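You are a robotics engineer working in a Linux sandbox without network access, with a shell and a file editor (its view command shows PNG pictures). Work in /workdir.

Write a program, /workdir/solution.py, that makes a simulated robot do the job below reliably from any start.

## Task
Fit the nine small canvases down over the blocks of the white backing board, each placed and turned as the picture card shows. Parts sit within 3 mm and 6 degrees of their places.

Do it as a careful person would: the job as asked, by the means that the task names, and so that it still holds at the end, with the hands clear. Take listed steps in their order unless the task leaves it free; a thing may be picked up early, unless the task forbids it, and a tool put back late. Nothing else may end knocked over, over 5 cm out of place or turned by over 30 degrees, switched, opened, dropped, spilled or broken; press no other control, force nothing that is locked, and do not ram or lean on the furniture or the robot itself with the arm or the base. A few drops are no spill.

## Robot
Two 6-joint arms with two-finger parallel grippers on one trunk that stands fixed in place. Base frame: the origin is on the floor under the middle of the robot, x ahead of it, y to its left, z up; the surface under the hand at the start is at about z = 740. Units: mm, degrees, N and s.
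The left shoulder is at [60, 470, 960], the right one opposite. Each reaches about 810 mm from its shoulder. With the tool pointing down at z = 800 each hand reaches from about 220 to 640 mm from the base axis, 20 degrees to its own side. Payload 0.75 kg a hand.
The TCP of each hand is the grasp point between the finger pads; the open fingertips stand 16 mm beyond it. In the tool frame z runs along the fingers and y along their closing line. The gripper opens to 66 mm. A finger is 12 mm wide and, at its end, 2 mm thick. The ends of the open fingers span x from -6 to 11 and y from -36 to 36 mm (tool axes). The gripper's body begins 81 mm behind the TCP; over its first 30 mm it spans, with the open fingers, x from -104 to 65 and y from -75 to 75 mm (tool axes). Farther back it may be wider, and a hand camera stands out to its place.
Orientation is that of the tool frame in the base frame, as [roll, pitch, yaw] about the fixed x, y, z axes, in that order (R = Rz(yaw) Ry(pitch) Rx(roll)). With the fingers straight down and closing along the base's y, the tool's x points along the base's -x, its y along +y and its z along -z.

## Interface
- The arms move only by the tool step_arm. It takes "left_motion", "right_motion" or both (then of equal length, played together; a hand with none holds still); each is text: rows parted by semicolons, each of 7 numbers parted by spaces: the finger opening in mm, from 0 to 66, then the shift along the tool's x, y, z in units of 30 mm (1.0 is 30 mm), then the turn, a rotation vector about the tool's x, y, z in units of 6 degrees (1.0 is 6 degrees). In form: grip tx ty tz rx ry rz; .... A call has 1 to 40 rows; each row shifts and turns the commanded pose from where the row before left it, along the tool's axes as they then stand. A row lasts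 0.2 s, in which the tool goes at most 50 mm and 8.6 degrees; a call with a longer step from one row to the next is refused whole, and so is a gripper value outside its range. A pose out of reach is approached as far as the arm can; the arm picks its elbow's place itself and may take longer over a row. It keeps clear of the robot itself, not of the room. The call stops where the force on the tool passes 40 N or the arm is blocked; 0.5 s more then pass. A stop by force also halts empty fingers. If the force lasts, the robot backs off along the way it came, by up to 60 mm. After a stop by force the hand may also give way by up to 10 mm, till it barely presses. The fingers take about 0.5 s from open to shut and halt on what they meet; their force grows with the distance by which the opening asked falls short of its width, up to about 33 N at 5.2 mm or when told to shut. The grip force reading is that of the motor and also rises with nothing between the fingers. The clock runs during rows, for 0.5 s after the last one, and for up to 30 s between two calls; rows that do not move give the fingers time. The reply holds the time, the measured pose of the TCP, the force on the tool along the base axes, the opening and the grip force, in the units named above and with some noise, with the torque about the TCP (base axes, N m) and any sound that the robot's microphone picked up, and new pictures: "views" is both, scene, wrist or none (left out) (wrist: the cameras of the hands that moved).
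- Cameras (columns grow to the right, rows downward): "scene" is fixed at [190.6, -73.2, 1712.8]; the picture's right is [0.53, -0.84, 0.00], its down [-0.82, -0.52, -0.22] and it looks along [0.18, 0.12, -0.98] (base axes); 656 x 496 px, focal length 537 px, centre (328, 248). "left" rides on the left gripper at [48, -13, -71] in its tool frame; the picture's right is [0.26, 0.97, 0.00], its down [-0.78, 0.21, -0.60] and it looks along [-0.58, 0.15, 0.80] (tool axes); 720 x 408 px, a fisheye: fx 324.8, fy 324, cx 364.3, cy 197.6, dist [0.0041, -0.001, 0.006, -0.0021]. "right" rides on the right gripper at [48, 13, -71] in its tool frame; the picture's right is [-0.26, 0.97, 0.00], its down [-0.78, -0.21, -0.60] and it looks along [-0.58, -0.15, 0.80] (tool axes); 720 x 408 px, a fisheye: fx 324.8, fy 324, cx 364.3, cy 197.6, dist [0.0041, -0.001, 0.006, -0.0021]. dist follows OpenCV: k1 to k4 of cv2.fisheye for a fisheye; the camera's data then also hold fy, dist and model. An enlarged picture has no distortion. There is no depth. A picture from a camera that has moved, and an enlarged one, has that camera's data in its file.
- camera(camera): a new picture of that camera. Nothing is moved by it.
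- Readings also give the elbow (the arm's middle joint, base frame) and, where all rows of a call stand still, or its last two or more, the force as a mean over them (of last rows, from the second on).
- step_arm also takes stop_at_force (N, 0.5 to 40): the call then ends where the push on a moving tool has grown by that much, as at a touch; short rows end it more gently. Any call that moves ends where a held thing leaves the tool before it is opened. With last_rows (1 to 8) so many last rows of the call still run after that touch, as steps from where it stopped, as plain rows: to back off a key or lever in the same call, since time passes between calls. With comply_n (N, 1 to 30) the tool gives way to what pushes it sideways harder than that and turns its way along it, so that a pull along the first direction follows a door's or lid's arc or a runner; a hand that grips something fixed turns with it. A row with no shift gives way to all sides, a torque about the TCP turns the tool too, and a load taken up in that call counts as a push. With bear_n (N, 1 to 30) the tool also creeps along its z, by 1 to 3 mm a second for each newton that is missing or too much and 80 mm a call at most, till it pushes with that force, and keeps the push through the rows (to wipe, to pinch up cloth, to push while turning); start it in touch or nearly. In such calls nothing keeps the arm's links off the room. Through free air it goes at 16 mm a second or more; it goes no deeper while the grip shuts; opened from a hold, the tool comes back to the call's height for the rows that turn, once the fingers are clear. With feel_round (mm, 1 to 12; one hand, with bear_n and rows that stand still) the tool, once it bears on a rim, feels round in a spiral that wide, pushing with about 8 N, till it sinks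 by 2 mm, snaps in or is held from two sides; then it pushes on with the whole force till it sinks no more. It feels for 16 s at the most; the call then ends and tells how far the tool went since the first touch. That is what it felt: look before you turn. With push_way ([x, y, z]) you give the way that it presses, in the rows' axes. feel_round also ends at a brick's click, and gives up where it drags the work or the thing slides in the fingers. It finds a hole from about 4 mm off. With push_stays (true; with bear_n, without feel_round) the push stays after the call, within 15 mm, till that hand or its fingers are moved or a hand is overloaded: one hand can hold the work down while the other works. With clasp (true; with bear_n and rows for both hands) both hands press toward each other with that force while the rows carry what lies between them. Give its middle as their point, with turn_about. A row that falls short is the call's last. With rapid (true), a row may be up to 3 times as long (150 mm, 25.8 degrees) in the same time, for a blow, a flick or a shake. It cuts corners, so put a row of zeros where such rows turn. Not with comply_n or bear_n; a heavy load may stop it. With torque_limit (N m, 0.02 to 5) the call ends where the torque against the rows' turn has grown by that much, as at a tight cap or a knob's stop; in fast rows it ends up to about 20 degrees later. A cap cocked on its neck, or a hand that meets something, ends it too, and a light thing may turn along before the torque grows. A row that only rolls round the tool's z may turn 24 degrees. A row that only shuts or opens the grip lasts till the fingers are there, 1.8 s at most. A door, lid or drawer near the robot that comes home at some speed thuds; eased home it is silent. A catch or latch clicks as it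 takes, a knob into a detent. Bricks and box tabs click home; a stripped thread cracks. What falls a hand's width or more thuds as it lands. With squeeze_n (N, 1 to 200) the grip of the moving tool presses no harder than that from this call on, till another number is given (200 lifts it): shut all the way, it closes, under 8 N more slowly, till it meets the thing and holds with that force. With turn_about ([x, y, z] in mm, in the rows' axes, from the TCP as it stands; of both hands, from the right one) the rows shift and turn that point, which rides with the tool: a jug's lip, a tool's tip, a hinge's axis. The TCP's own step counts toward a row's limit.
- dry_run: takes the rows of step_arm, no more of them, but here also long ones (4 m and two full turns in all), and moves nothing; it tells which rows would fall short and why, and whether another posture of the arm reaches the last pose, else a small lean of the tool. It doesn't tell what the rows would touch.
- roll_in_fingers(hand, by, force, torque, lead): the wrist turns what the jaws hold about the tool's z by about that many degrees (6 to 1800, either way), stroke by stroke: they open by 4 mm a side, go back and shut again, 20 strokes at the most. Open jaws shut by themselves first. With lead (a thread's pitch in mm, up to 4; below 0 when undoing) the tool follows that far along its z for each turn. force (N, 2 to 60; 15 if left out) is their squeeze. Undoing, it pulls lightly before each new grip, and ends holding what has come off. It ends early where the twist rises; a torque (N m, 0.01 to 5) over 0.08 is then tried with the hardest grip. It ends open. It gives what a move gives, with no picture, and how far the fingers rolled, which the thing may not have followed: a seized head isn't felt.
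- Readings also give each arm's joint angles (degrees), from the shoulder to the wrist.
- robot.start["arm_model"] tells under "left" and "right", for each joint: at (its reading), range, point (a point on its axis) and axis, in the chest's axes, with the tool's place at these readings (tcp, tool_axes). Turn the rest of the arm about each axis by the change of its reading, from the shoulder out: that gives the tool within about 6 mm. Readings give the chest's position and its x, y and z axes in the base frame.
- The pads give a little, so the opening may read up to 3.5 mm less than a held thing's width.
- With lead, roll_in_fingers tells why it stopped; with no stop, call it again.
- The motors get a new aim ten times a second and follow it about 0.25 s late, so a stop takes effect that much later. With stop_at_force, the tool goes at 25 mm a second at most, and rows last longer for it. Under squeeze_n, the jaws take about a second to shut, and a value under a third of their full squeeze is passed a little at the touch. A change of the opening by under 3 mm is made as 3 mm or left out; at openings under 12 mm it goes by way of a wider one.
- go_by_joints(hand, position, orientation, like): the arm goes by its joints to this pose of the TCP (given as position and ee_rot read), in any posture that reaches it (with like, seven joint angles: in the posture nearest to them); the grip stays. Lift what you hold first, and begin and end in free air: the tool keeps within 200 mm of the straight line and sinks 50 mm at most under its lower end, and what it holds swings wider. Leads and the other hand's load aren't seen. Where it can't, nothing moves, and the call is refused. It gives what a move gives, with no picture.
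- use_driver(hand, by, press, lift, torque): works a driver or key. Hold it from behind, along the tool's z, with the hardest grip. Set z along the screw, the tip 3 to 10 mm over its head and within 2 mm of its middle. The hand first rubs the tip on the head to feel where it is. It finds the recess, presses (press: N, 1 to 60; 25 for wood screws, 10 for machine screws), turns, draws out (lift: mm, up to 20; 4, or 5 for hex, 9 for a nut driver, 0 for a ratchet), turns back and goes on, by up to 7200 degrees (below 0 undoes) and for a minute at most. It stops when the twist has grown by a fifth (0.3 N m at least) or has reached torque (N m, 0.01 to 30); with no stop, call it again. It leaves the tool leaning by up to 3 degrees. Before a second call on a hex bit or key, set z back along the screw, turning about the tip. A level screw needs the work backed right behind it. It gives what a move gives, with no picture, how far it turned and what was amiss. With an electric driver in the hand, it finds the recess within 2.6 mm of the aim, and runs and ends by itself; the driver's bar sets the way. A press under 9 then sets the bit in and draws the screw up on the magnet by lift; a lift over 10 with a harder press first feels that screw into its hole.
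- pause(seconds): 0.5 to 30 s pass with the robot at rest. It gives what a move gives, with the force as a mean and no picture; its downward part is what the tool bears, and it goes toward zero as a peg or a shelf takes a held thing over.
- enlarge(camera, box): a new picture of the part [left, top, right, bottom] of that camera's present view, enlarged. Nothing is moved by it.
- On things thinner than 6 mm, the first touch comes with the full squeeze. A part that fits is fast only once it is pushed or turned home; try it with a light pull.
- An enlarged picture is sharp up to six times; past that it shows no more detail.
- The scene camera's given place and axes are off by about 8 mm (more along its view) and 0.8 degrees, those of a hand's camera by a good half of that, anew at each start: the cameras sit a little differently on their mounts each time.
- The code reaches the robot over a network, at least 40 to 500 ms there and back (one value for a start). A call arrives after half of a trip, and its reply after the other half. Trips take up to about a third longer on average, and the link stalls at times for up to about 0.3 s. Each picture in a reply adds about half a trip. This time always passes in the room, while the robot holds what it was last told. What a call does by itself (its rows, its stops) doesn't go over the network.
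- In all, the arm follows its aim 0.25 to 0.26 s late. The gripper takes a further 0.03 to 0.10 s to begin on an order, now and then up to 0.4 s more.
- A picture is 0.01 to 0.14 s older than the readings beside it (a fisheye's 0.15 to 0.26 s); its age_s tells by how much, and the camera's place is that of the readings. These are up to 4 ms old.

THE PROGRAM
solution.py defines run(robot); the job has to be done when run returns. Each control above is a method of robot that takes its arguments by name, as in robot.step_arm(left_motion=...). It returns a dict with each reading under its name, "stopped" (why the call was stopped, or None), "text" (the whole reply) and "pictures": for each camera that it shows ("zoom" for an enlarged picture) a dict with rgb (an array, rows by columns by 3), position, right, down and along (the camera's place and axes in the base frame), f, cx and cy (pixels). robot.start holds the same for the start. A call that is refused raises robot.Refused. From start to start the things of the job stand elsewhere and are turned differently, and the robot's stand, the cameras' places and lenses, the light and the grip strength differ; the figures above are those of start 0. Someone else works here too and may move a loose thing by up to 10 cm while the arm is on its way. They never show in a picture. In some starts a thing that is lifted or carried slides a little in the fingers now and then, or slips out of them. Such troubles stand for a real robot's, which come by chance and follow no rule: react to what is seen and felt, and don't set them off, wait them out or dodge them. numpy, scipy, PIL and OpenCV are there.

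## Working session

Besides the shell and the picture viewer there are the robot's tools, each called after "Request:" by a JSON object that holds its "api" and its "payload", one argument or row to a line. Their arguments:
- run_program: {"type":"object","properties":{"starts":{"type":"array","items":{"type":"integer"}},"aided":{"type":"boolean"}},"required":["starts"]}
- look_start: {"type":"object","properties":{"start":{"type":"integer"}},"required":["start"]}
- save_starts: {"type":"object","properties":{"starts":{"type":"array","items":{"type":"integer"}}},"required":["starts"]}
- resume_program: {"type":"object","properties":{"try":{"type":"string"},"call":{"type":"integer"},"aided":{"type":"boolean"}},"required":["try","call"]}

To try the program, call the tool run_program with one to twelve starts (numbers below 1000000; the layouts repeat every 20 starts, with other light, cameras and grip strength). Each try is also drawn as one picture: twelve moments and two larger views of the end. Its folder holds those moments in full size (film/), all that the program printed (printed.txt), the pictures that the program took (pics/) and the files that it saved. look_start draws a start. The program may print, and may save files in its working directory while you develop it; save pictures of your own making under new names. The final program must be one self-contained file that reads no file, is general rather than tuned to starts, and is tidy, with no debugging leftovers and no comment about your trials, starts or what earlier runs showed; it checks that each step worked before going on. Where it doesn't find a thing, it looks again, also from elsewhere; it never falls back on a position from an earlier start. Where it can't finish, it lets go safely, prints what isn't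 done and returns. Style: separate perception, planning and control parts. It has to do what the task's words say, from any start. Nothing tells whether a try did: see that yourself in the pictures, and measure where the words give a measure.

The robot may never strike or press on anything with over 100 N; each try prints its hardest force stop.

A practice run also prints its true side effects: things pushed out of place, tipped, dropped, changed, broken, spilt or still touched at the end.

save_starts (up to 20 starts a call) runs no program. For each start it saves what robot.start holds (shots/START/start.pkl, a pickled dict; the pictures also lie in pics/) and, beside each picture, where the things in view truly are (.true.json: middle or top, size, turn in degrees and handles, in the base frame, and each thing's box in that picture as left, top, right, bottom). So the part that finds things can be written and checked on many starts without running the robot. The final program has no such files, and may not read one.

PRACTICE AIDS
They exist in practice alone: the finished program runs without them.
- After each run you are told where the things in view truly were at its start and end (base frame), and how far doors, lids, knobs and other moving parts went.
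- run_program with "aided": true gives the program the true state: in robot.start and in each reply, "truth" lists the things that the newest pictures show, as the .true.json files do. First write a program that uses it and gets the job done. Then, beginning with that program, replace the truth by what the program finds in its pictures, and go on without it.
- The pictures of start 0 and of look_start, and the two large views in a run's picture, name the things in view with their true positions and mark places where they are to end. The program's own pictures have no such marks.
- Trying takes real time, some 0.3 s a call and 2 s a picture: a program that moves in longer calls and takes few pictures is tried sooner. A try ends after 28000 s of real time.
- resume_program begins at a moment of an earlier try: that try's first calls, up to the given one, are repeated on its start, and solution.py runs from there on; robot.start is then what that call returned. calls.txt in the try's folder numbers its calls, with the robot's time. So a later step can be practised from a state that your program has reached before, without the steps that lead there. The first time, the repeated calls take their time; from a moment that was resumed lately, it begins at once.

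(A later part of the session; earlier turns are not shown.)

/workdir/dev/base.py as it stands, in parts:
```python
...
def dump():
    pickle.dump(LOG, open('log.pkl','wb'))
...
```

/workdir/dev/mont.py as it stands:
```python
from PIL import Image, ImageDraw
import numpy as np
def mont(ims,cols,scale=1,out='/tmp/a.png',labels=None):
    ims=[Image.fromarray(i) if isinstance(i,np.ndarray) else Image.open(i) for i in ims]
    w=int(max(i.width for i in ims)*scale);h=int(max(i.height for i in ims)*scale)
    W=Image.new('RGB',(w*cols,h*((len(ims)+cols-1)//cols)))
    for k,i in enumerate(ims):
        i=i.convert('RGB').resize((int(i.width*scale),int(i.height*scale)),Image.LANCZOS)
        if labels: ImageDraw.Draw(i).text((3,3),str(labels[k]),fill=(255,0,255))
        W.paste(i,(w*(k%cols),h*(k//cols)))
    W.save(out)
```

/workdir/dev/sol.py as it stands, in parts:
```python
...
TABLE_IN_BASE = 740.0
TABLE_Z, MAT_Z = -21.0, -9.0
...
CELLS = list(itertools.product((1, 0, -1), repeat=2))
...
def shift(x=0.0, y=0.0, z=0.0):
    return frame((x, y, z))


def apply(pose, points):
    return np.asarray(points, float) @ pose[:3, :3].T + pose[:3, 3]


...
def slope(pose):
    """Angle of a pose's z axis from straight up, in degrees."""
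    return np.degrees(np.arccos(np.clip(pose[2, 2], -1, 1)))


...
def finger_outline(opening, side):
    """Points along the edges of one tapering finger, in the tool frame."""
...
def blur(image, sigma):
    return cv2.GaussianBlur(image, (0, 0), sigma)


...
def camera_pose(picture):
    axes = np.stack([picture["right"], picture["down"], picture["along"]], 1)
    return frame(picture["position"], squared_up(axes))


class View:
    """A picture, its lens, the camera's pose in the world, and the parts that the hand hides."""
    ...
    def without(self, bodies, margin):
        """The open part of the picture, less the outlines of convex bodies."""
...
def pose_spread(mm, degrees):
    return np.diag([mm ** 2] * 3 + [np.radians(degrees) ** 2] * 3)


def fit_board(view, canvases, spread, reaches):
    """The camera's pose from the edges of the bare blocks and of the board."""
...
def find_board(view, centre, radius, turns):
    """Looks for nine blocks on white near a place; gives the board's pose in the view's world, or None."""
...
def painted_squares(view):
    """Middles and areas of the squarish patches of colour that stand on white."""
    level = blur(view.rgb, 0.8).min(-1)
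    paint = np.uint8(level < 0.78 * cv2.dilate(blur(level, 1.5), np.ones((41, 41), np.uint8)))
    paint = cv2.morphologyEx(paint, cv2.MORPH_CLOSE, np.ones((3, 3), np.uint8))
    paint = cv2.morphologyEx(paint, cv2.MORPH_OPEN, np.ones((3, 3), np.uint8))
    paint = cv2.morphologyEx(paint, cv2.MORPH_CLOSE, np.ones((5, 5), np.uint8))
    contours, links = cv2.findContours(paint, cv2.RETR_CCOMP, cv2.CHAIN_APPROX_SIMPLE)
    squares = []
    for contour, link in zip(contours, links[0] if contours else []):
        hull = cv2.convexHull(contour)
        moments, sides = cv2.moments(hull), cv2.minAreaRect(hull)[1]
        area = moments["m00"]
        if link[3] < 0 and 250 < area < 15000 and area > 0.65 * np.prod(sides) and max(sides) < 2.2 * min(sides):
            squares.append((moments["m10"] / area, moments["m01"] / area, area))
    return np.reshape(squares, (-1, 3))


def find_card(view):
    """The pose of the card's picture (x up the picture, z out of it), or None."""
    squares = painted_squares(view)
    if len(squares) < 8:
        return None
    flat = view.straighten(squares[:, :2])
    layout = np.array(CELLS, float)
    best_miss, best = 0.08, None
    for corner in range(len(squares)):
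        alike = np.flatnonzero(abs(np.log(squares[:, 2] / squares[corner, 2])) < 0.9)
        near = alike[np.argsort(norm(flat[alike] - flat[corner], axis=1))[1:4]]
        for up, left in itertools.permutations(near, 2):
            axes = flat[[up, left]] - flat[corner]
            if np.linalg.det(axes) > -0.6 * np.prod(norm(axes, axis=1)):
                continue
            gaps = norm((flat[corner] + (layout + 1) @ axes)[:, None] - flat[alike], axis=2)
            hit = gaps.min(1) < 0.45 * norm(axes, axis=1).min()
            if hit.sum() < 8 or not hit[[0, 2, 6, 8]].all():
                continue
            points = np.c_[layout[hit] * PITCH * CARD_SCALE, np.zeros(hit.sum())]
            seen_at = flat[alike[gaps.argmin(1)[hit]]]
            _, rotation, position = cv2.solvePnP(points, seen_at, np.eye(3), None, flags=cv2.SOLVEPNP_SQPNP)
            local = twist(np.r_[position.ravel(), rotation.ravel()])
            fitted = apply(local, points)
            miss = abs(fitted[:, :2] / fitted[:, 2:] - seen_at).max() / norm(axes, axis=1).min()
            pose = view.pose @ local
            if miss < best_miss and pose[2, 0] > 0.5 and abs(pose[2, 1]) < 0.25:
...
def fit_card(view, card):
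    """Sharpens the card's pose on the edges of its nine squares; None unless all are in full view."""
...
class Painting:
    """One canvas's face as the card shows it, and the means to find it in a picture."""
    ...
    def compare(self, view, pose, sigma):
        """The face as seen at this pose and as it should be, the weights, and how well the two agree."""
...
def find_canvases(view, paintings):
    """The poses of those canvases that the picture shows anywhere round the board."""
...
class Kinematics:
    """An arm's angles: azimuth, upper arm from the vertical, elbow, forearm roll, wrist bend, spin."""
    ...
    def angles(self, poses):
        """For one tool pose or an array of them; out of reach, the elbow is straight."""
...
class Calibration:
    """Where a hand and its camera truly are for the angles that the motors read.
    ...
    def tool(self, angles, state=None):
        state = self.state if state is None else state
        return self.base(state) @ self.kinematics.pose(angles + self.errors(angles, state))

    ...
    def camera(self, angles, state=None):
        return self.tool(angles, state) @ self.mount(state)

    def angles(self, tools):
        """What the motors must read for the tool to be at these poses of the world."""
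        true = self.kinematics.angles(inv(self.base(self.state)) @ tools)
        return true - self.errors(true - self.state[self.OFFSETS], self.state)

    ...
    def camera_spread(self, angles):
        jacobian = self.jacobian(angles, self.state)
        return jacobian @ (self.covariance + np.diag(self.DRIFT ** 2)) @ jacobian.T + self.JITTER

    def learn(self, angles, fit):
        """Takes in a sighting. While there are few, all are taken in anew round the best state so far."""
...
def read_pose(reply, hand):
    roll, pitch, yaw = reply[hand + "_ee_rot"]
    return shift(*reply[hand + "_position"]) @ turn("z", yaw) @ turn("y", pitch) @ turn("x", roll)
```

```bash
cd /workdir; cat dev/t5.py; cat solution.py; python3 -c "
import json
d=json.load(open('shots/3/pics/'+sorted(__import__('os').listdir('shots/3/pics'))[0])) if 0 else None
import os;print(os.listdir('shots/3'),os.listdir('shots/3/pics'))
import glob
f=glob.glob('shots/3/pics/*scene*.true.json')[0]
print(open(f).read()[:2500])
"
```

```text
from sol import *
import pickle,time,json
from mont import mont
np.set_printoptions(precision=2,suppress=True,linewidth=200)
for s in range(20):
    S=pickle.load(open(f'shots/{s}/start.pkl','rb'));pic=S['pictures']['scene']
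    v=View(pic,camera_pose(pic));t=time.time()
    B=find_board(v,shift(450,0,TABLE_IN_BASE-TABLE_Z),330,range(-42,43,6))
    if B is None: print(s,'none');continue
    v.pose=inv(B)@v.pose
    f=fit_board(v,[],pose_spread(30,2),(6,4,2,2))
    if f is None: print(s,'nofit',B[:3,3]);continue
    v.pose=f.pose;B2=camera_pose(pic)@inv(f.pose)
    c=find_card(v)
    c2=fit_card(v,c) if c is not None else None
    print(s,B[:3,3],B2[:3,3],len(f.matched),round(slope(B2),1),ring_turn(v),round(time.time()-t,1),None if c is None else c[:3,3],None if c2 is None else (c2[:3,3],c2[:3,2]))
import numpy as np, pickle, os, time
from scipy.spatial.transform import Rotation as Rot
LOG=[]
def rec(tag, r, **kw):
    d=dict(r); d['tag']=tag; d.update(kw); LOG.append(d); return r
def dump():
    pickle.dump(LOG, open('log.pkl','wb'))
def pose(r,h):
    return np.array(r[h+'_position'],float), Rot.from_euler('xyz',r[h+'_ee_rot'],degrees=True).as_matrix()
def down(yaw):
    return Rot.from_euler('z',yaw,degrees=True).as_matrix()@np.diag([-1.,1,-1])
def rows(p0,R0,p1,R1,g,step=40,dstep=8,still=0):
    rv=Rot.from_matrix(R0.T@R1).as_rotvec()
    n=max(1,int(np.ceil(max(np.linalg.norm(p1-p0)/step,np.degrees(np.linalg.norm(rv))/dstep))))
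    out=[];R=R0
    for i in range(n):
        t=R.T@(p1-p0)/n/30; w=np.degrees(rv)/n/6
        out.append(' '.join('%.5f'%v for v in [g,*t,*w])); R=R@Rot.from_rotvec(rv/n).as_matrix()
    out+=['%.2f 0 0 0 0 0 0'%g]*still
    return '; '.join(out)
class Arm:
    def __init__(s,robot,h):
        s.robot=robot;s.h=h;s.p,s.R=pose(robot.start,h);s.g=66;s.r=robot.start
    def go(s,p,R=None,g=None,tag='',step=40,still=0,**kw):
        p=np.array(p,float);R=s.R if R is None else R
        if g is not None: s.g=g
        r=s.robot.step_arm(**{s.h+'_motion':rows(s.p,s.R,p,R,s.g,step=step,still=still)},**kw)
        s.p,s.R=p,R;s.r=r
        q,Q=pose(r,s.h)
        print(tag,s.h,'t',r['time'],'cmd',p.round(1),'err',(q-p).round(1),'rot',np.degrees(Rot.from_matrix(Q@R.T).as_rotvec()).round(1),'F',r[s.h+'_contact_force'],'w',r[s.h+'_grip_width'],r[s.h+'_grasp_force'],r['stopped'])
        return rec(tag,r,cmd=(p,R),hand=s.h)
import numpy as np
from scipy.spatial.transform import Rotation as Rot
class Kin:
    def __init__(s,start,h):
        m=start['arm_model'][h]; idx=[0,1,3,4,5,6]
        C=np.array(start['chest axes'],float).T; c=np.array(start['chest position'],float)
        s.q0=np.array(m['at'])[idx]; s.pt=np.array(m['point'])[idx]@C.T+c
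        s.ax=np.array(m['axis'])[idx]@C.T; s.ax/=np.linalg.norm(s.ax,axis=1)[:,None]
        s.p0=C@np.array(m['tcp'])+c; s.R0=Rot.from_matrix(C@np.array(m['tool_axes']).T).as_matrix()
        s.rng=np.array(m['range'])[idx]
    def fk(s,q,jac=False):
        R=np.eye(3);t=np.zeros(3);A=[];P=[]
        for a,p,d in zip(s.ax,s.pt,np.radians(q-s.q0)):
            A.append(R@a);P.append(R@p+t)
            Q=Rot.from_rotvec(a*d).as_matrix(); t=R@(p-Q@p)+t; R=R@Q
        p=R@s.p0+t
        if not jac: return p,R@s.R0
        A=np.array(A);P=np.array(P)
        return p,R@s.R0,np.vstack([np.cross(A,p-P).T,A.T])
    def ik(s,p,R,q):
        q=np.array(q,float)
        for i in range(30):
            a,A,J=s.fk(q,True)
            e=np.r_[p-a,Rot.from_matrix(R@A.T).as_rotvec()]
            d=np.degrees(np.linalg.solve(J,e)); d*=min(1,20/max(1e-9,abs(d).max())); q+=d
            if abs(d).max()<1e-4: break
        return q
def joints(r,h): return np.array(r[h+'_joint angles'],float)[[0,1,3,4,5,6]]
def tilt(yaw,th): return down(yaw)@Rot.from_euler('y',th,degrees=True).as_matrix()
def run(robot):
    import io,sys
    sys.stdout=open('out.txt','w')
    rec('start',robot.start)
    for h,s in (('left',1),('right',-1)):
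        A=Arm(robot,h);K=Kin(robot.start,h)
        for p,Rm in (([400,s*250,900],down(0)),([450,s*40,900],tilt(0,-25))):
            p=np.array(p,float)
            r=rec('gbj',robot.go_by_joints(hand=h,position=list(p),orientation=list(Rot.from_matrix(Rm).as_euler('xyz',degrees=True))),cmd=(p,Rm),hand=h);print(r['text'])
            A.p,A.R=p,Rm
            A.go(p,tag='still')
            q0=K.ik(p,Rm,joints(r,h))
            amp=np.array([.15,.45,.3,.25,.25,.25])
            for k in list(range(1,7))+list(range(5,-8,-1))+list(range(-6,1)):
                A.go(*K.fk(q0+k*amp*[1,1,-1,1,1,1]),tag='loop')
            rec('pause',robot.pause(seconds=10),cmd=(A.p,A.R),hand=h)
        A.go([250,s*420,1000],down(0),tag='park')
    dump()
['start.pkl', 'pics'] ['000_scene.png', '000_left.json', '000_left.png', '000_scene.json', '000_scene.true.json', '000_right.true.json', '000_right.png', '000_left.true.json', '000_right.json']
{"time_s": 0.0, "things": [{"name": "small purple canvas", "centre": [619.0, -254.0, 758.0], "size": [50.0, 50.0, 18.0], "yaw": 77.0, "tilt": 19, "foot_top_z": [740.0, 777.0], "box": [279, 124, 316, 159]}, {"name": "small blue canvas", "centre": [440.0, 262.0, 757.0], "size": [50.0, 50.0, 18.0], "yaw": -94.0, "tilt": 19, "foot_top_z": [740.0, 775.0], "box": [134, 399, 166, 446]}, {"name": "small teal canvas", "centre": [517.0, 111.0, 761.0], "size": [50.0, 50.0, 18.0], "yaw": -64.0, "tilt": 0, "foot_top_z": [752.0, 770.0], "box": [171, 302, 211, 340]}, {"name": "small pink canvas", "centre": [544.0, -288.0, 761.0], "size": [50.0, 50.0, 18.0], "yaw": -83.0, "tilt": 0, "foot_top_z": [752.0, 770.0], "box": [321, 134, 359, 172]}, {"name": "small white canvas", "centre": [533.0, 226.0, 761.0], "size": [50.0, 50.0, 18.0], "yaw": 127.0, "tilt": 0, "foot_top_z":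 [752.0, 770.0], "box": [114, 348, 143, 382]}, {"name": "small green canvas", "centre": [320.0, 226.0, 761.0], "size": [50.0, 50.0, 18.0], "yaw": -75.0, "tilt": 0, "foot_top_z": [752.0, 770.0], "box": [222, 444, 246, 472]}, {"name": "small red canvas", "centre": [330.0, -261.0, 761.0], "size": [50.0, 50.0, 18.0], "yaw": -146.0, "tilt": 0, "foot_top_z": [752.0, 770.0], "box": [403, 221, 436, 255]}, {"name": "small orange canvas", "centre": [445.0, -227.0, 761.0], "size": [50.0, 50.0, 18.0], "yaw": -165.0, "tilt": 0, "foot_top_z": [752.0, 770.0], "box": [339, 193, 375, 229]}, {"name": "small yellow canvas", "centre": [435.0, 143.0, 761.0], "size": [50.0, 50.0, 18.0], "yaw": -44.0, "tilt": 0, "foot_top_z": [752.0, 770.0], "box": [195, 352, 228, 374]}, {"name": "thin pin", "centre": [336.0, 335.0, 774.0], "size": [12.0, 12.0, 61.0], "yaw": 90.0, "tilt": 2, "foot_top_z": [744.0, 805.0]}, {"name": "thick pin", "centre": [374.0, 335.0, 774.0], "size": [12.0, 12.0, 61.0], "yaw": 90.0, "tilt": 2, "foot_top_z": [744.0, 805.0], "box": [137, 486, 150, 496]}, {"name": "thick pin", "centre": [415.0, 336.0, 774.0], "size": [12.0, 12.0, 61.0], "yaw": 90.0, "tilt": 2, "foot_top_z": [744.0, 805.0], "box": [117, 467, 133, 475]}, {"name": "thick pin", "centre": [335.0, 374.0, 774.0], "size": [12.0, 12.0, 61.0], "yaw": 90.0, "tilt": 2, "foot_top_z": [744.0, 805.0]}, {"name": "backing board", "centre": [460.0, -50.0, 762.0], "size": [216.0, 237.0, 20.0], "yaw": -90.0, "tilt": 0, "foot_top_z": [752.0, 772.0], "box": [198, 197, 375, 369]}, {"name": "thin pin", "centre": [416.0, 375.0, 774.0], "size": [12.0, 12.0, 61.0], "yaw": 90.
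```

View /workdir/start0/pics/000_scene.png

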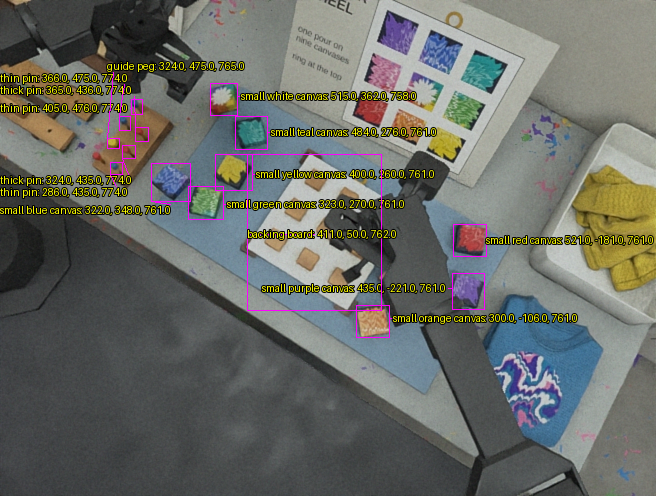

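```bash
cd /workdir; cat src/a_head.py src/b_see.py src/c_model.py > dev/sol.py; cat > dev/t7.py <<'E'
from sol import *
import pickle,time,json
from mont import mont
np.set_printoptions(precision=2,suppress=True,linewidth=200)
ims=[];lab=[]
for run in ('0','7','10'):
    L=pickle.load(open(f'runs/005_start{run}/log.pkl','rb'));S=L[0]
    print([(i,r['tag'],r.get('hand'),list(r.get('pictures',{}))) for i,r in enumerate(L) if r['tag'] not in('v','small')][:30] if run=='0' else '')
    for i,r in enumerate(L):
        if r['tag'].startswith('card'):
            for k,p in r['pictures'].items():
                ims.append(p['rgb']);lab.append(f'{run} {i} {k}')
mont(ims,4,0.5,labels=lab)
print([i.shape for i in ims])
E
python3 dev/t7.py
```

```text
[(0, 'start', None, ['scene', 'right', 'left']), (1, 'park', 'right', []), (2, 'park', 'left', []), (3, 'scene', None, ['scene']), (4, '', 'left', []), (5, 'card', 'left', ['left']), (6, 'cardzoom', None, ['zoom']), (9, 'zoom', None, ['zoom']), (41, 'park', 'left', []), (42, '', 'right', []), (43, 'card', 'right', ['right']), (44, 'cardzoom', None, ['zoom']), (47, 'zoom', None, ['zoom']), (79, 'park', 'right', [])]


[(408, 720, 3), (720, 720, 3), (408, 720, 3), (720, 720, 3), (408, 720, 3), (720, 720, 3), (408, 720, 3), (720, 720, 3), (408, 720, 3), (720, 720, 3), (408, 720, 3), (720, 720, 3)]
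```

View /tmp/a.png

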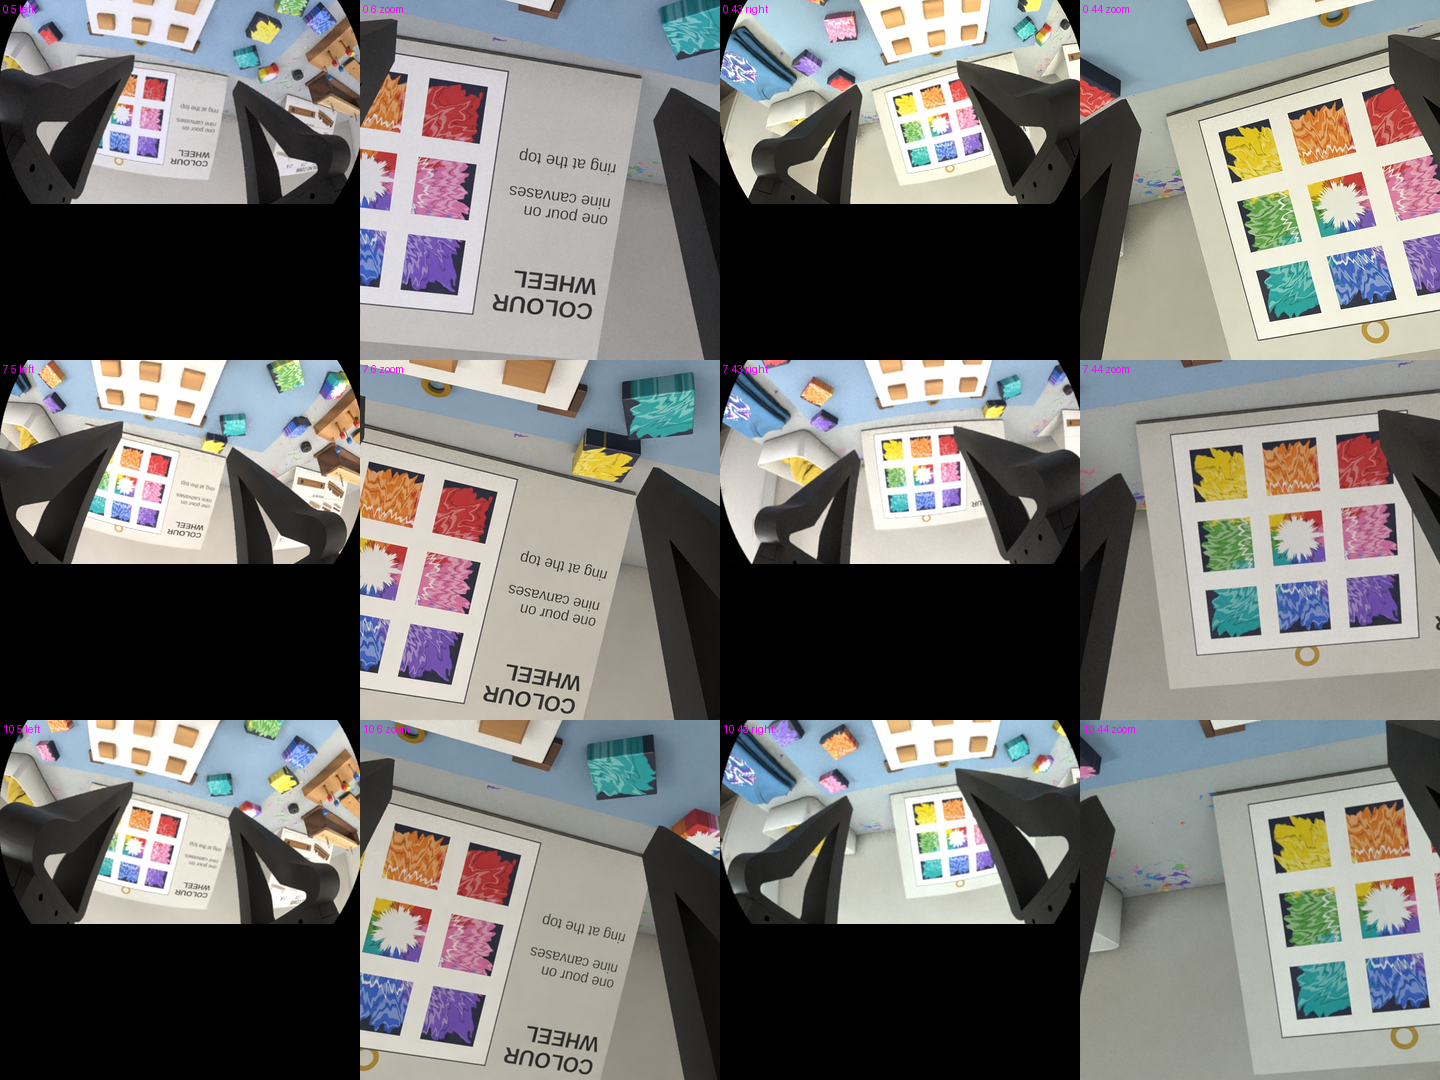

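```bash
cd /workdir; cat > dev/t8.py <<'E'
from sol import *
import pickle,time,json
from mont import mont
np.set_printoptions(precision=2,suppress=True,linewidth=200)
ims=[];lab=[]
out={}
for run in ('0','7','10'):
    L=pickle.load(open(f'runs/005_start{run}/log.pkl','rb'));S=L[0]
    pic=L[3]['pictures']['scene'];v=View(pic,camera_pose(pic))
    B=find_board(v,shift(450,0,TABLE_IN_BASE-TABLE_Z),330,range(-42,43,6));base=inv(B)
    for h in ('left','right'):
        K=Kinematics(S,h);C=Calibration(K,inv(read_pose(S,h))@camera_pose(S['pictures'][h]),base)
        n=0;views=[]
        for i,r in enumerate(L):
            if r.get('hand')==h and r['tag']=='v':
                q=K.angles(read_pose(r,h));v=View(r['pictures'][h],C.camera(q));pred=v.pose
                if n<2:
                    b=find_board(v,np.eye(4),33,range(-9,10,3));v.pose=inv(b)@v.pose
                f=fit_board(v,[],pose_spread(10,5) if n<2 else C.camera_spread(q)*4+pose_spread(1,.3),(20,12,8,4,2) if n<5 else (8,4,2))
                n+=1;C.learn(q,f);views.append((i,q,f.pose))
        out[run,h]=C,views
        for i,r in enumerate(L):
            if r.get('hand')==h and r['tag']=='card':
                q=K.angles(read_pose(r,h))
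                print(run,h,'tool',C.tool(q)[:3,3],C.tool(q)[:3,2],'cam',C.camera(q)[:3,3])
                for p in (r['pictures'][h],L[i+1]['pictures']['zoom']):
                    v=View(p,C.camera(q));v.open=v.without([apply(C.tool(q),finger_outline(66,s)) for s in (1,-1)],2)
                    t=time.time();c=find_card(v);c2=fit_card(v,c) if c is not None else None
                    print('   ',len(painted_squares(v)),None if c is None else c[:3,3],None if c2 is None else (c2[:3,3],c2[:3,2]),round(time.time()-t,2))
                    if c2 is not None:
                        P={cell:Painting(v,c2,cell) for cell in CELLS}
                        ims.append(np.vstack([np.hstack([P[a,b].sharp[::-1,::-1] for b in (1,0,-1)]) for a in (1,0,-1)]).clip(0,255).astype(np.uint8));lab.append(f'{run} {h}')
pickle.dump(out,open('dev/cal5.pkl','wb'))
mont(ims,3,0.8,labels=lab)
E
python3 dev/t8.py
```

```text
0 left tool [-53.04  63.71 193.29] [ 0.45  0.05 -0.89] cam [-127.92   46.48  235.7 ]
    10 None None 0.03
    19 None None 0.05
0 right tool [-64.24 -59.68 193.21] [ 0.42  0.03 -0.91] cam [-144.05  -51.4   239.61]
    15 None None 0.03
    11 None None 0.05
7 left tool [-67.72  58.81 188.63] [ 0.41 -0.04 -0.91] cam [-141.51   53.55  227.79]
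    15 None None 0.03
    16 None None 0.05
7 right tool [-58.41 -52.43 198.73] [ 0.51 -0.02 -0.86] cam [-145.55  -43.43  233.67]
    15 None None 0.03
    9 None None 0.05
10 left tool [-60.05  66.84 190.63] [ 0.41  0.01 -0.91] cam [-137.02   49.94  235.47]
    15 None None 0.03
    12 None None 0.05
10 right tool [-56.44 -64.88 193.9 ] [ 0.44 -0.02 -0.9 ] cam [-126.52  -53.13  236.24]
    12 None None 0.03
    8 None None 0.05Traceback (most recent call last):
  File "/workdir/dev/t8.py", line 34, in <module>
    mont(ims,3,0.8,labels=lab)
    ~~~~^^^^^^^^^^^^^^^^^^^^^^
  File "/workdir/dev/mont.py", line 5, in mont
    w=int(max(i.width for i in ims)*scale);h=int(max(i.height for i in ims)*scale)
          ~~~^^^^^^^^^^^^^^^^^^^^^^
ValueError: max() iterable argument is empty
```

View /tmp/a.png

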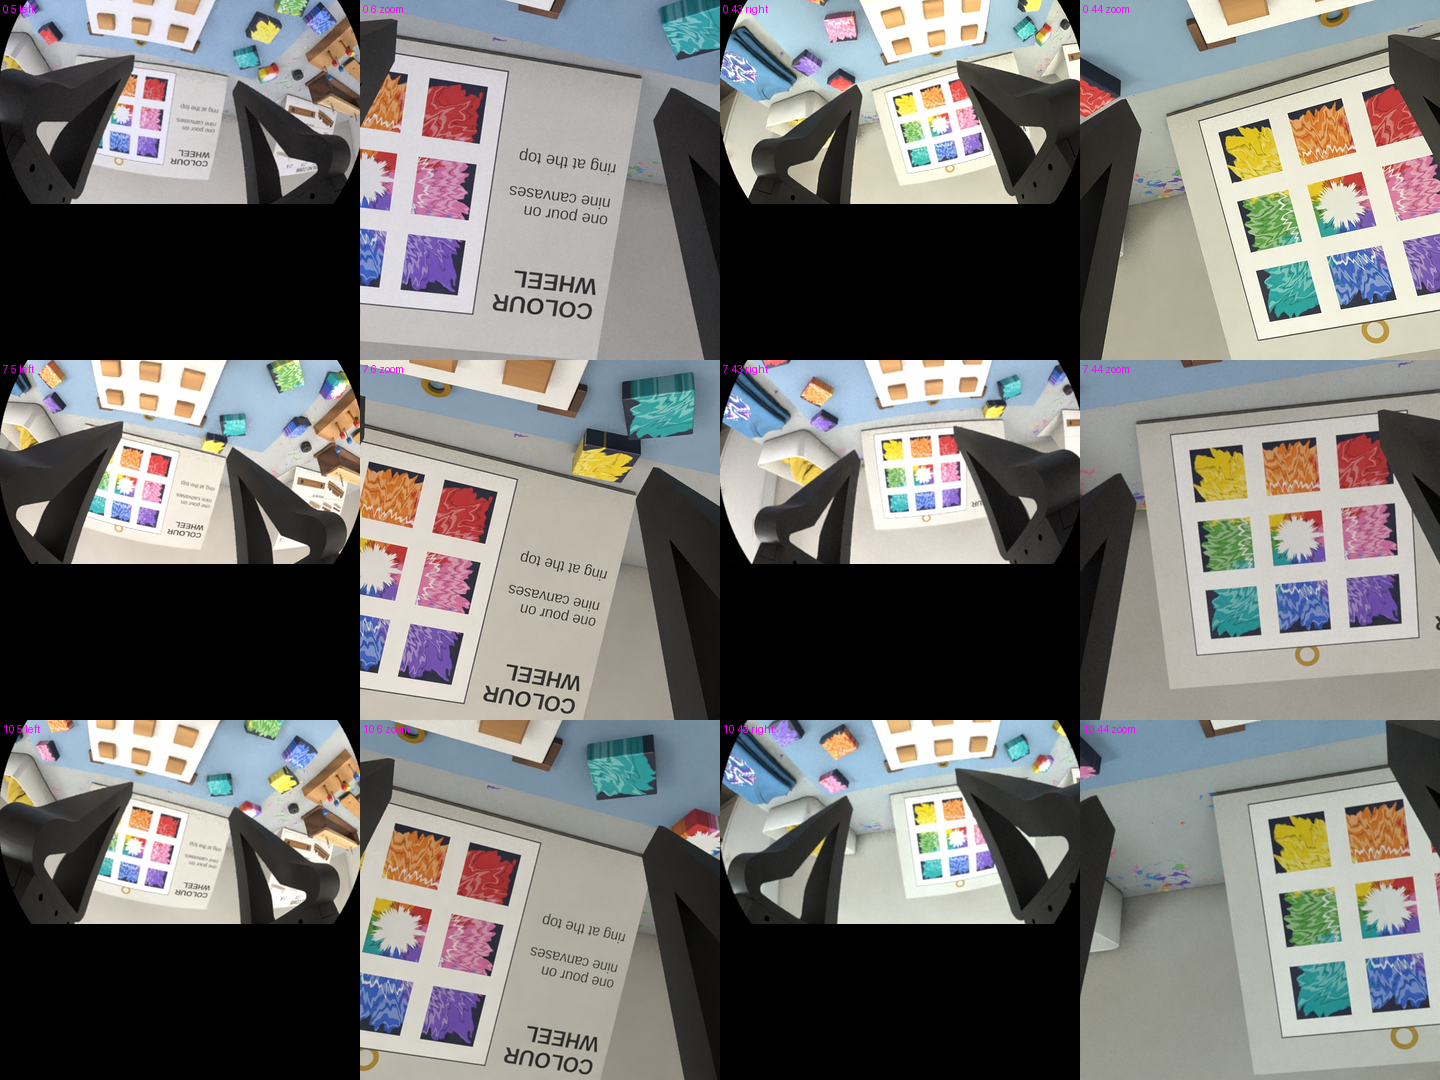

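```bash
cd /workdir; python3 - <<'E'
s=open('src/b_see.py').read()
s=s.replace("""    paint = np.uint8(level < 0.78 * cv2.dilate(blur(level, 1.5), np.ones((41, 41), np.uint8)))
""","""    paint = np.uint8(level < 0.78 * view.open * cv2.dilate(blur(level, 1.5), np.ones((41, 41), np.uint8)))
""")
s=s.replace("""    if len(squares) < 8:
        return None""","""    if len(squares) < 7:
        return None""")
s=s.replace("""            if hit.sum() < 8 or not hit[[0, 2, 6, 8]].all():
                continue""","""            table = hit.reshape(3, 3)
            if min(*table.sum(0), *table.sum(1)) < 2 or hit.sum() < 7:
                continue""")
s=s.replace("""        for up, left in itertools.permutations(near, 2):
            axes = flat[[up, left]] - flat[corner]
""","""        for (up, left), way in itertools.product(itertools.permutations(near, 2), (1, -1)):
            axes = way * (flat[[up, left]] - flat[corner])
""")
s=s.replace("""(flat[corner] + (layout + 1) @ axes)""","""(flat[corner] + (layout + way) @ axes)""")
open('src/b_see.py','w').write(s)
E
cat src/a_head.py src/b_see.py src/c_model.py > dev/sol.py; python3 dev/t8.py
```

```text
0 left tool [-53.04  63.71 193.29] [ 0.45  0.05 -0.89] cam [-127.92   46.48  235.7 ]
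    12 None None 0.03
    20 None None 0.05
0 right tool [-64.24 -59.68 193.21] [ 0.42  0.03 -0.91] cam [-144.05  -51.4   239.61]
    20 [286.5 -24.6  97.2] None 0.06
    14 [287.59 -23.61  99.1 ] None 0.08
7 left tool [-67.72  58.81 188.63] [ 0.41 -0.04 -0.91] cam [-141.51   53.55  227.79]
    17 None None 0.03
    16 None None 0.05
7 right tool [-58.41 -52.43 198.73] [ 0.51 -0.02 -0.86] cam [-145.55  -43.43  233.67]
    18 [290.99 -41.55 101.13] (array([286.11, -40.72, 104.07]), array([-0.86,  0.06,  0.5 ])) 0.06
    10 [288.95 -40.48 103.15] (array([284.81, -40.15, 105.14]), array([-0.86,  0.06,  0.5 ])) 0.08
10 left tool [-60.05  66.84 190.63] [ 0.41  0.01 -0.91] cam [-137.02   49.94  235.47]
    16 None None 0.03
    13 None None 0.05
10 right tool [-56.44 -64.88 193.9 ] [ 0.44 -0.02 -0.9 ] cam [-126.52  -53.13  236.24]
    15 None None 0.03
    7 None None 0.05
```

View /tmp/a.png

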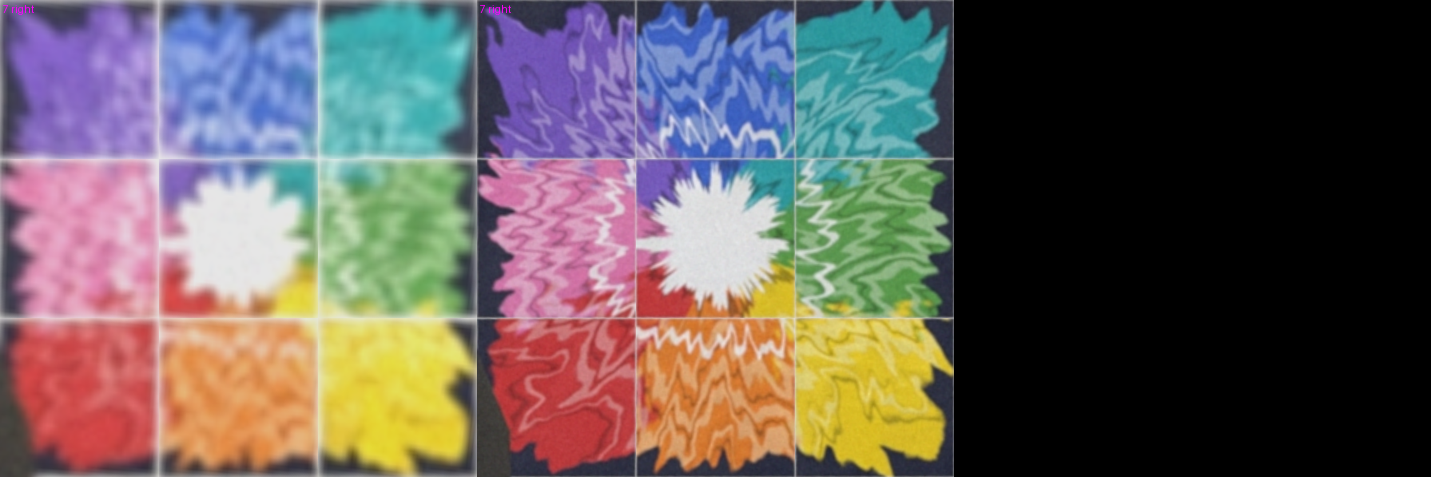

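```bash
cd /workdir; cat > dev/common.py <<'E'
from sol import *
import pickle,time,json,glob
from mont import mont
np.set_printoptions(precision=2,suppress=True,linewidth=200)
NAMES=dict(zip(CELLS,'purple blue teal pink white green red orange yellow'.split()))
def paintings():
    L=pickle.load(open('runs/005_start7/log.pkl','rb'));C,_=pickle.load(open('dev/cal5.pkl','rb'))['7','right']
    q=C.kinematics.angles(read_pose(L[43],'right'));v=View(L[44]['pictures']['zoom'],C.camera(q))
    v.open=v.without([apply(C.tool(q),finger_outline(66,s)) for s in (1,-1)],2)
    c=fit_card(v,find_card(v))
    return {cell:Painting(v,c,cell) for cell in CELLS}
def truths(things):
    b=[t for t in things if t['name']=='backing board'][0]
    o=np.array([round((b['centre'][0]-10.5)/50)*50,b['centre'][1],761.])
    return o,{c:(np.array(t['centre'])-o,t['yaw'],t['tilt']) for c,n in NAMES.items() for t in things if t['name']==f'small {n} canvas'}
def err(p,t):
    return apply(p,[0,0,-9])-t[0],(np.degrees(np.arctan2(p[1,0],p[0,0]))-t[1]+180)%360-180,slope(p)-t[2]
E
cat > dev/t9.py <<'E'
from common import *
P=paintings()
for s in range(20):
    S=pickle.load(open(f'shots/{s}/start.pkl','rb'));pic=S['pictures']['scene']
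    o,T=truths(json.load(open(f'shots/{s}/pics/000_scene.true.json'))['things'])
    v=View(pic,camera_pose(pic))
    B=find_board(v,shift(450,0,TABLE_IN_BASE-TABLE_Z),330,range(-42,43,6));v.pose=inv(B)@v.pose
    f=fit_board(v,[],pose_spread(30,2),(6,4,2,2))
    if f: v.pose=f.pose
    t=time.time();F=find_canvases(v,P)
    print(s,len(F),len(T),round(time.time()-t,1),[(NAMES[c][:3],round(P[c].compare(v,F[c],.8)[3],2),int(norm(err(F[c],T[c])[0])),int(err(F[c],T[c])[1]),int(err(F[c],T[c])[2])) if c in T else NAMES[c] for c in F])
E
python3 dev/t9.py
```

```text
0 9 9 3.5 [('pur', 0.9, 2, 90, 4), ('blu', 0.94, 1, 89, 0), ('tea', 0.91, 1, 89, 1), ('pin', 0.77, 345, 30, 33), ('whi', 0.92, 4, 87, 0), ('gre', 0.93, 0, 90, 0), ('red', 0.89, 1, 89, 1), ('ora', 0.93, 2, 90, 4), ('yel', 0.91, 2, 89, 1)]
1 7 9 3.4 [('blu', 0.94, 2, 90, 0), ('tea', 0.92, 0, 90, 0), ('pin', 0.97, 4, 89, 3), ('whi', 0.94, 5, 90, 1), ('gre', 0.94, 2, 89, 0), ('red', 0.88, 1, 90, 1), ('yel', 0.91, 8, 89, 0)]
2 9 9 3.0 [('pur', 0.95, 1, 90, 1), ('blu', 0.95, 3, 89, 4), ('tea', 0.8, 518, -42, 36), ('pin', 0.95, 0, 89, 1), ('whi', 0.95, 2, 87, 0), ('gre', 0.94, 3, 90, 1), ('red', 0.87, 0, 88, 0), ('ora', 0.92, 2, 91, -2), ('yel', 0.93, 1, 91, 1)]
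3 6 9 5.4 [('pur', 0.92, 2, 88, 0), ('blu', 0.84, 2, 90, 1), ('tea', 0.93, 4, 90, 0), ('pin', 0.97, 2, 89, 0), ('red', 0.84, 0, 89, 2), ('ora', 0.69, 327, 129, 28)]Traceback (most recent call last):
  File "/workdir/dev/t9.py", line 5, in <module>
    o,T=truths(json.load(open(f'shots/{s}/pics/000_scene.true.json'))['things'])
        ~~~~~~^^^^^^^^^^^^^^^^^^^^^^^^^^^^^^^^^^^^^^^^^^^^^^^^^^^^^^^^^^^^^^^^^^
  File "/workdir/dev/common.py", line 13, in truths
    b=[t for t in things if t['name']=='backing board'][0]
      ~~~~~~~~~~~~~~~~~~~~~~~~~~~~~~~~~~~~~~~~~~~~~~~~~^^^
IndexError: list index out of range
```

```bash
cd /workdir; python3 - <<'E'
s=open('dev/common.py').read()
s=s.replace("-t[1]+180)","-t[1]-90+180)")
s=s.replace("def truths(things):\n","def alltrue(s): return [t for c in('scene','left','right') for t in json.load(open(f'shots/{s}/pics/000_{c}.true.json'))['things']]\ndef truths(things):\n")
open('dev/common.py','w').write(s)
s=open('dev/t9.py').read()
s=s.replace("    o,T=truths(json.load(open(f'shots/{s}/pics/000_scene.true.json'))['things'])","    try:o,T=truths(alltrue(s))\n    except IndexError: continue")
s=s.replace("    print(s,len(F),len(T),round(time.time()-t,1),[(NAMES[c][:3],round(P[c].compare(v,F[c],.8)[3],2),int(norm(err(F[c],T[c])[0])),int(err(F[c],T[c])[1]),int(err(F[c],T[c])[2])) if c in T else NAMES[c] for c in F])",
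"""    good=[c for c in F if c in T and norm(err(F[c],T[c])[0])<15 and abs(err(F[c],T[c])[1])<8]
    print(s,len(good),round(time.time()-t,1),'min',round(min(P[c].compare(v,F[c],.8)[3] for c in good),2),'max e',np.max([[norm(err(F[c],T[c])[0]),*np.abs(err(F[c],T[c])[1:])] for c in good],0),'BAD',[(NAMES[c][:3],round(P[c].compare(v,F[c],.8)[3],2),F[c][:3,3].round().tolist(),round(slope(F[c]))) for c in F if c not in good])""")
open('dev/t9.py','w').write(s)
E
python3 dev/t9.py
```

```text
0 8 3.6 min 0.89 max e [4.9  2.01 4.75] BAD [('pin', 0.77, [230.0, 98.0, 1.0], 34)]
1 7 3.5 min 0.88 max e [8.31 0.8  3.03] BAD []
2 8 3.1 min 0.87 max e [3.84 2.58 4.39] BAD [('tea', 0.8, [48.0, -357.0, 10.0], 36)]
3 5 5.3 min 0.84 max e [4.4  1.86 2.03] BAD [('ora', 0.69, [223.0, -417.0, 10.0], 28)]
5 8 2.1 min 0.86 max e [3.64 2.19 3.53] BAD [('yel', 0.86, [220.0, -404.0, 10.0], 35)]
6 9 1.2 min 0.87 max e [14.42  1.89  0.85] BAD []
7 5 3.5 min 0.88 max e [4.17 2.24 1.91] BAD [('blu', 0.82, [-66.0, -380.0, 11.0], 7), ('pin', 0.84, [-102.0, -181.0, 10.0], 7)]
8 7 3.7 min 0.84 max e [2.66 0.64 4.49] BAD [('pur', 0.75, [22.0, -191.0, 6.0], 44), ('ora', 0.8, [240.0, 6.0, 14.0], 18)]
9 5 5.5 min 0.88 max e [5.03 0.41 3.33] BAD []
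10 9 3.5 min 0.78 max e [ 6.09  2.27 23.62] BAD []
11 6 4.2 min 0.88 max e [5.77 0.61 1.77] BAD [('ora', 0.76, [242.0, -157.0, 19.0], 7)]
12 9 1.2 min 0.88 max e [5.68 0.69 2.72] BAD []
14 5 7.6 min 0.68 max e [ 5.89  0.84 31.81] BAD [('tea', 0.8, [-105.0, -369.0, 5.0], 42), ('pin', 0.88, [31.0, -169.0, 13.0], 39), ('ora', 0.72, [-40.0, 406.0, 3.0], 44)]
15 8 2.7 min 0.83 max e [7.17 1.85 8.11] BAD []
16 7 3.6 min 0.74 max e [13.22  1.82 33.46] BAD []
18 8 3.2 min 0.75 max e [ 6.66  3.07 18.42] BAD []
19 7 3.0 min 0.87 max e [5.16 0.98 1.9 ] BAD [('pin', 0.81, [25.0, 309.0, 12.0], 39)]
```

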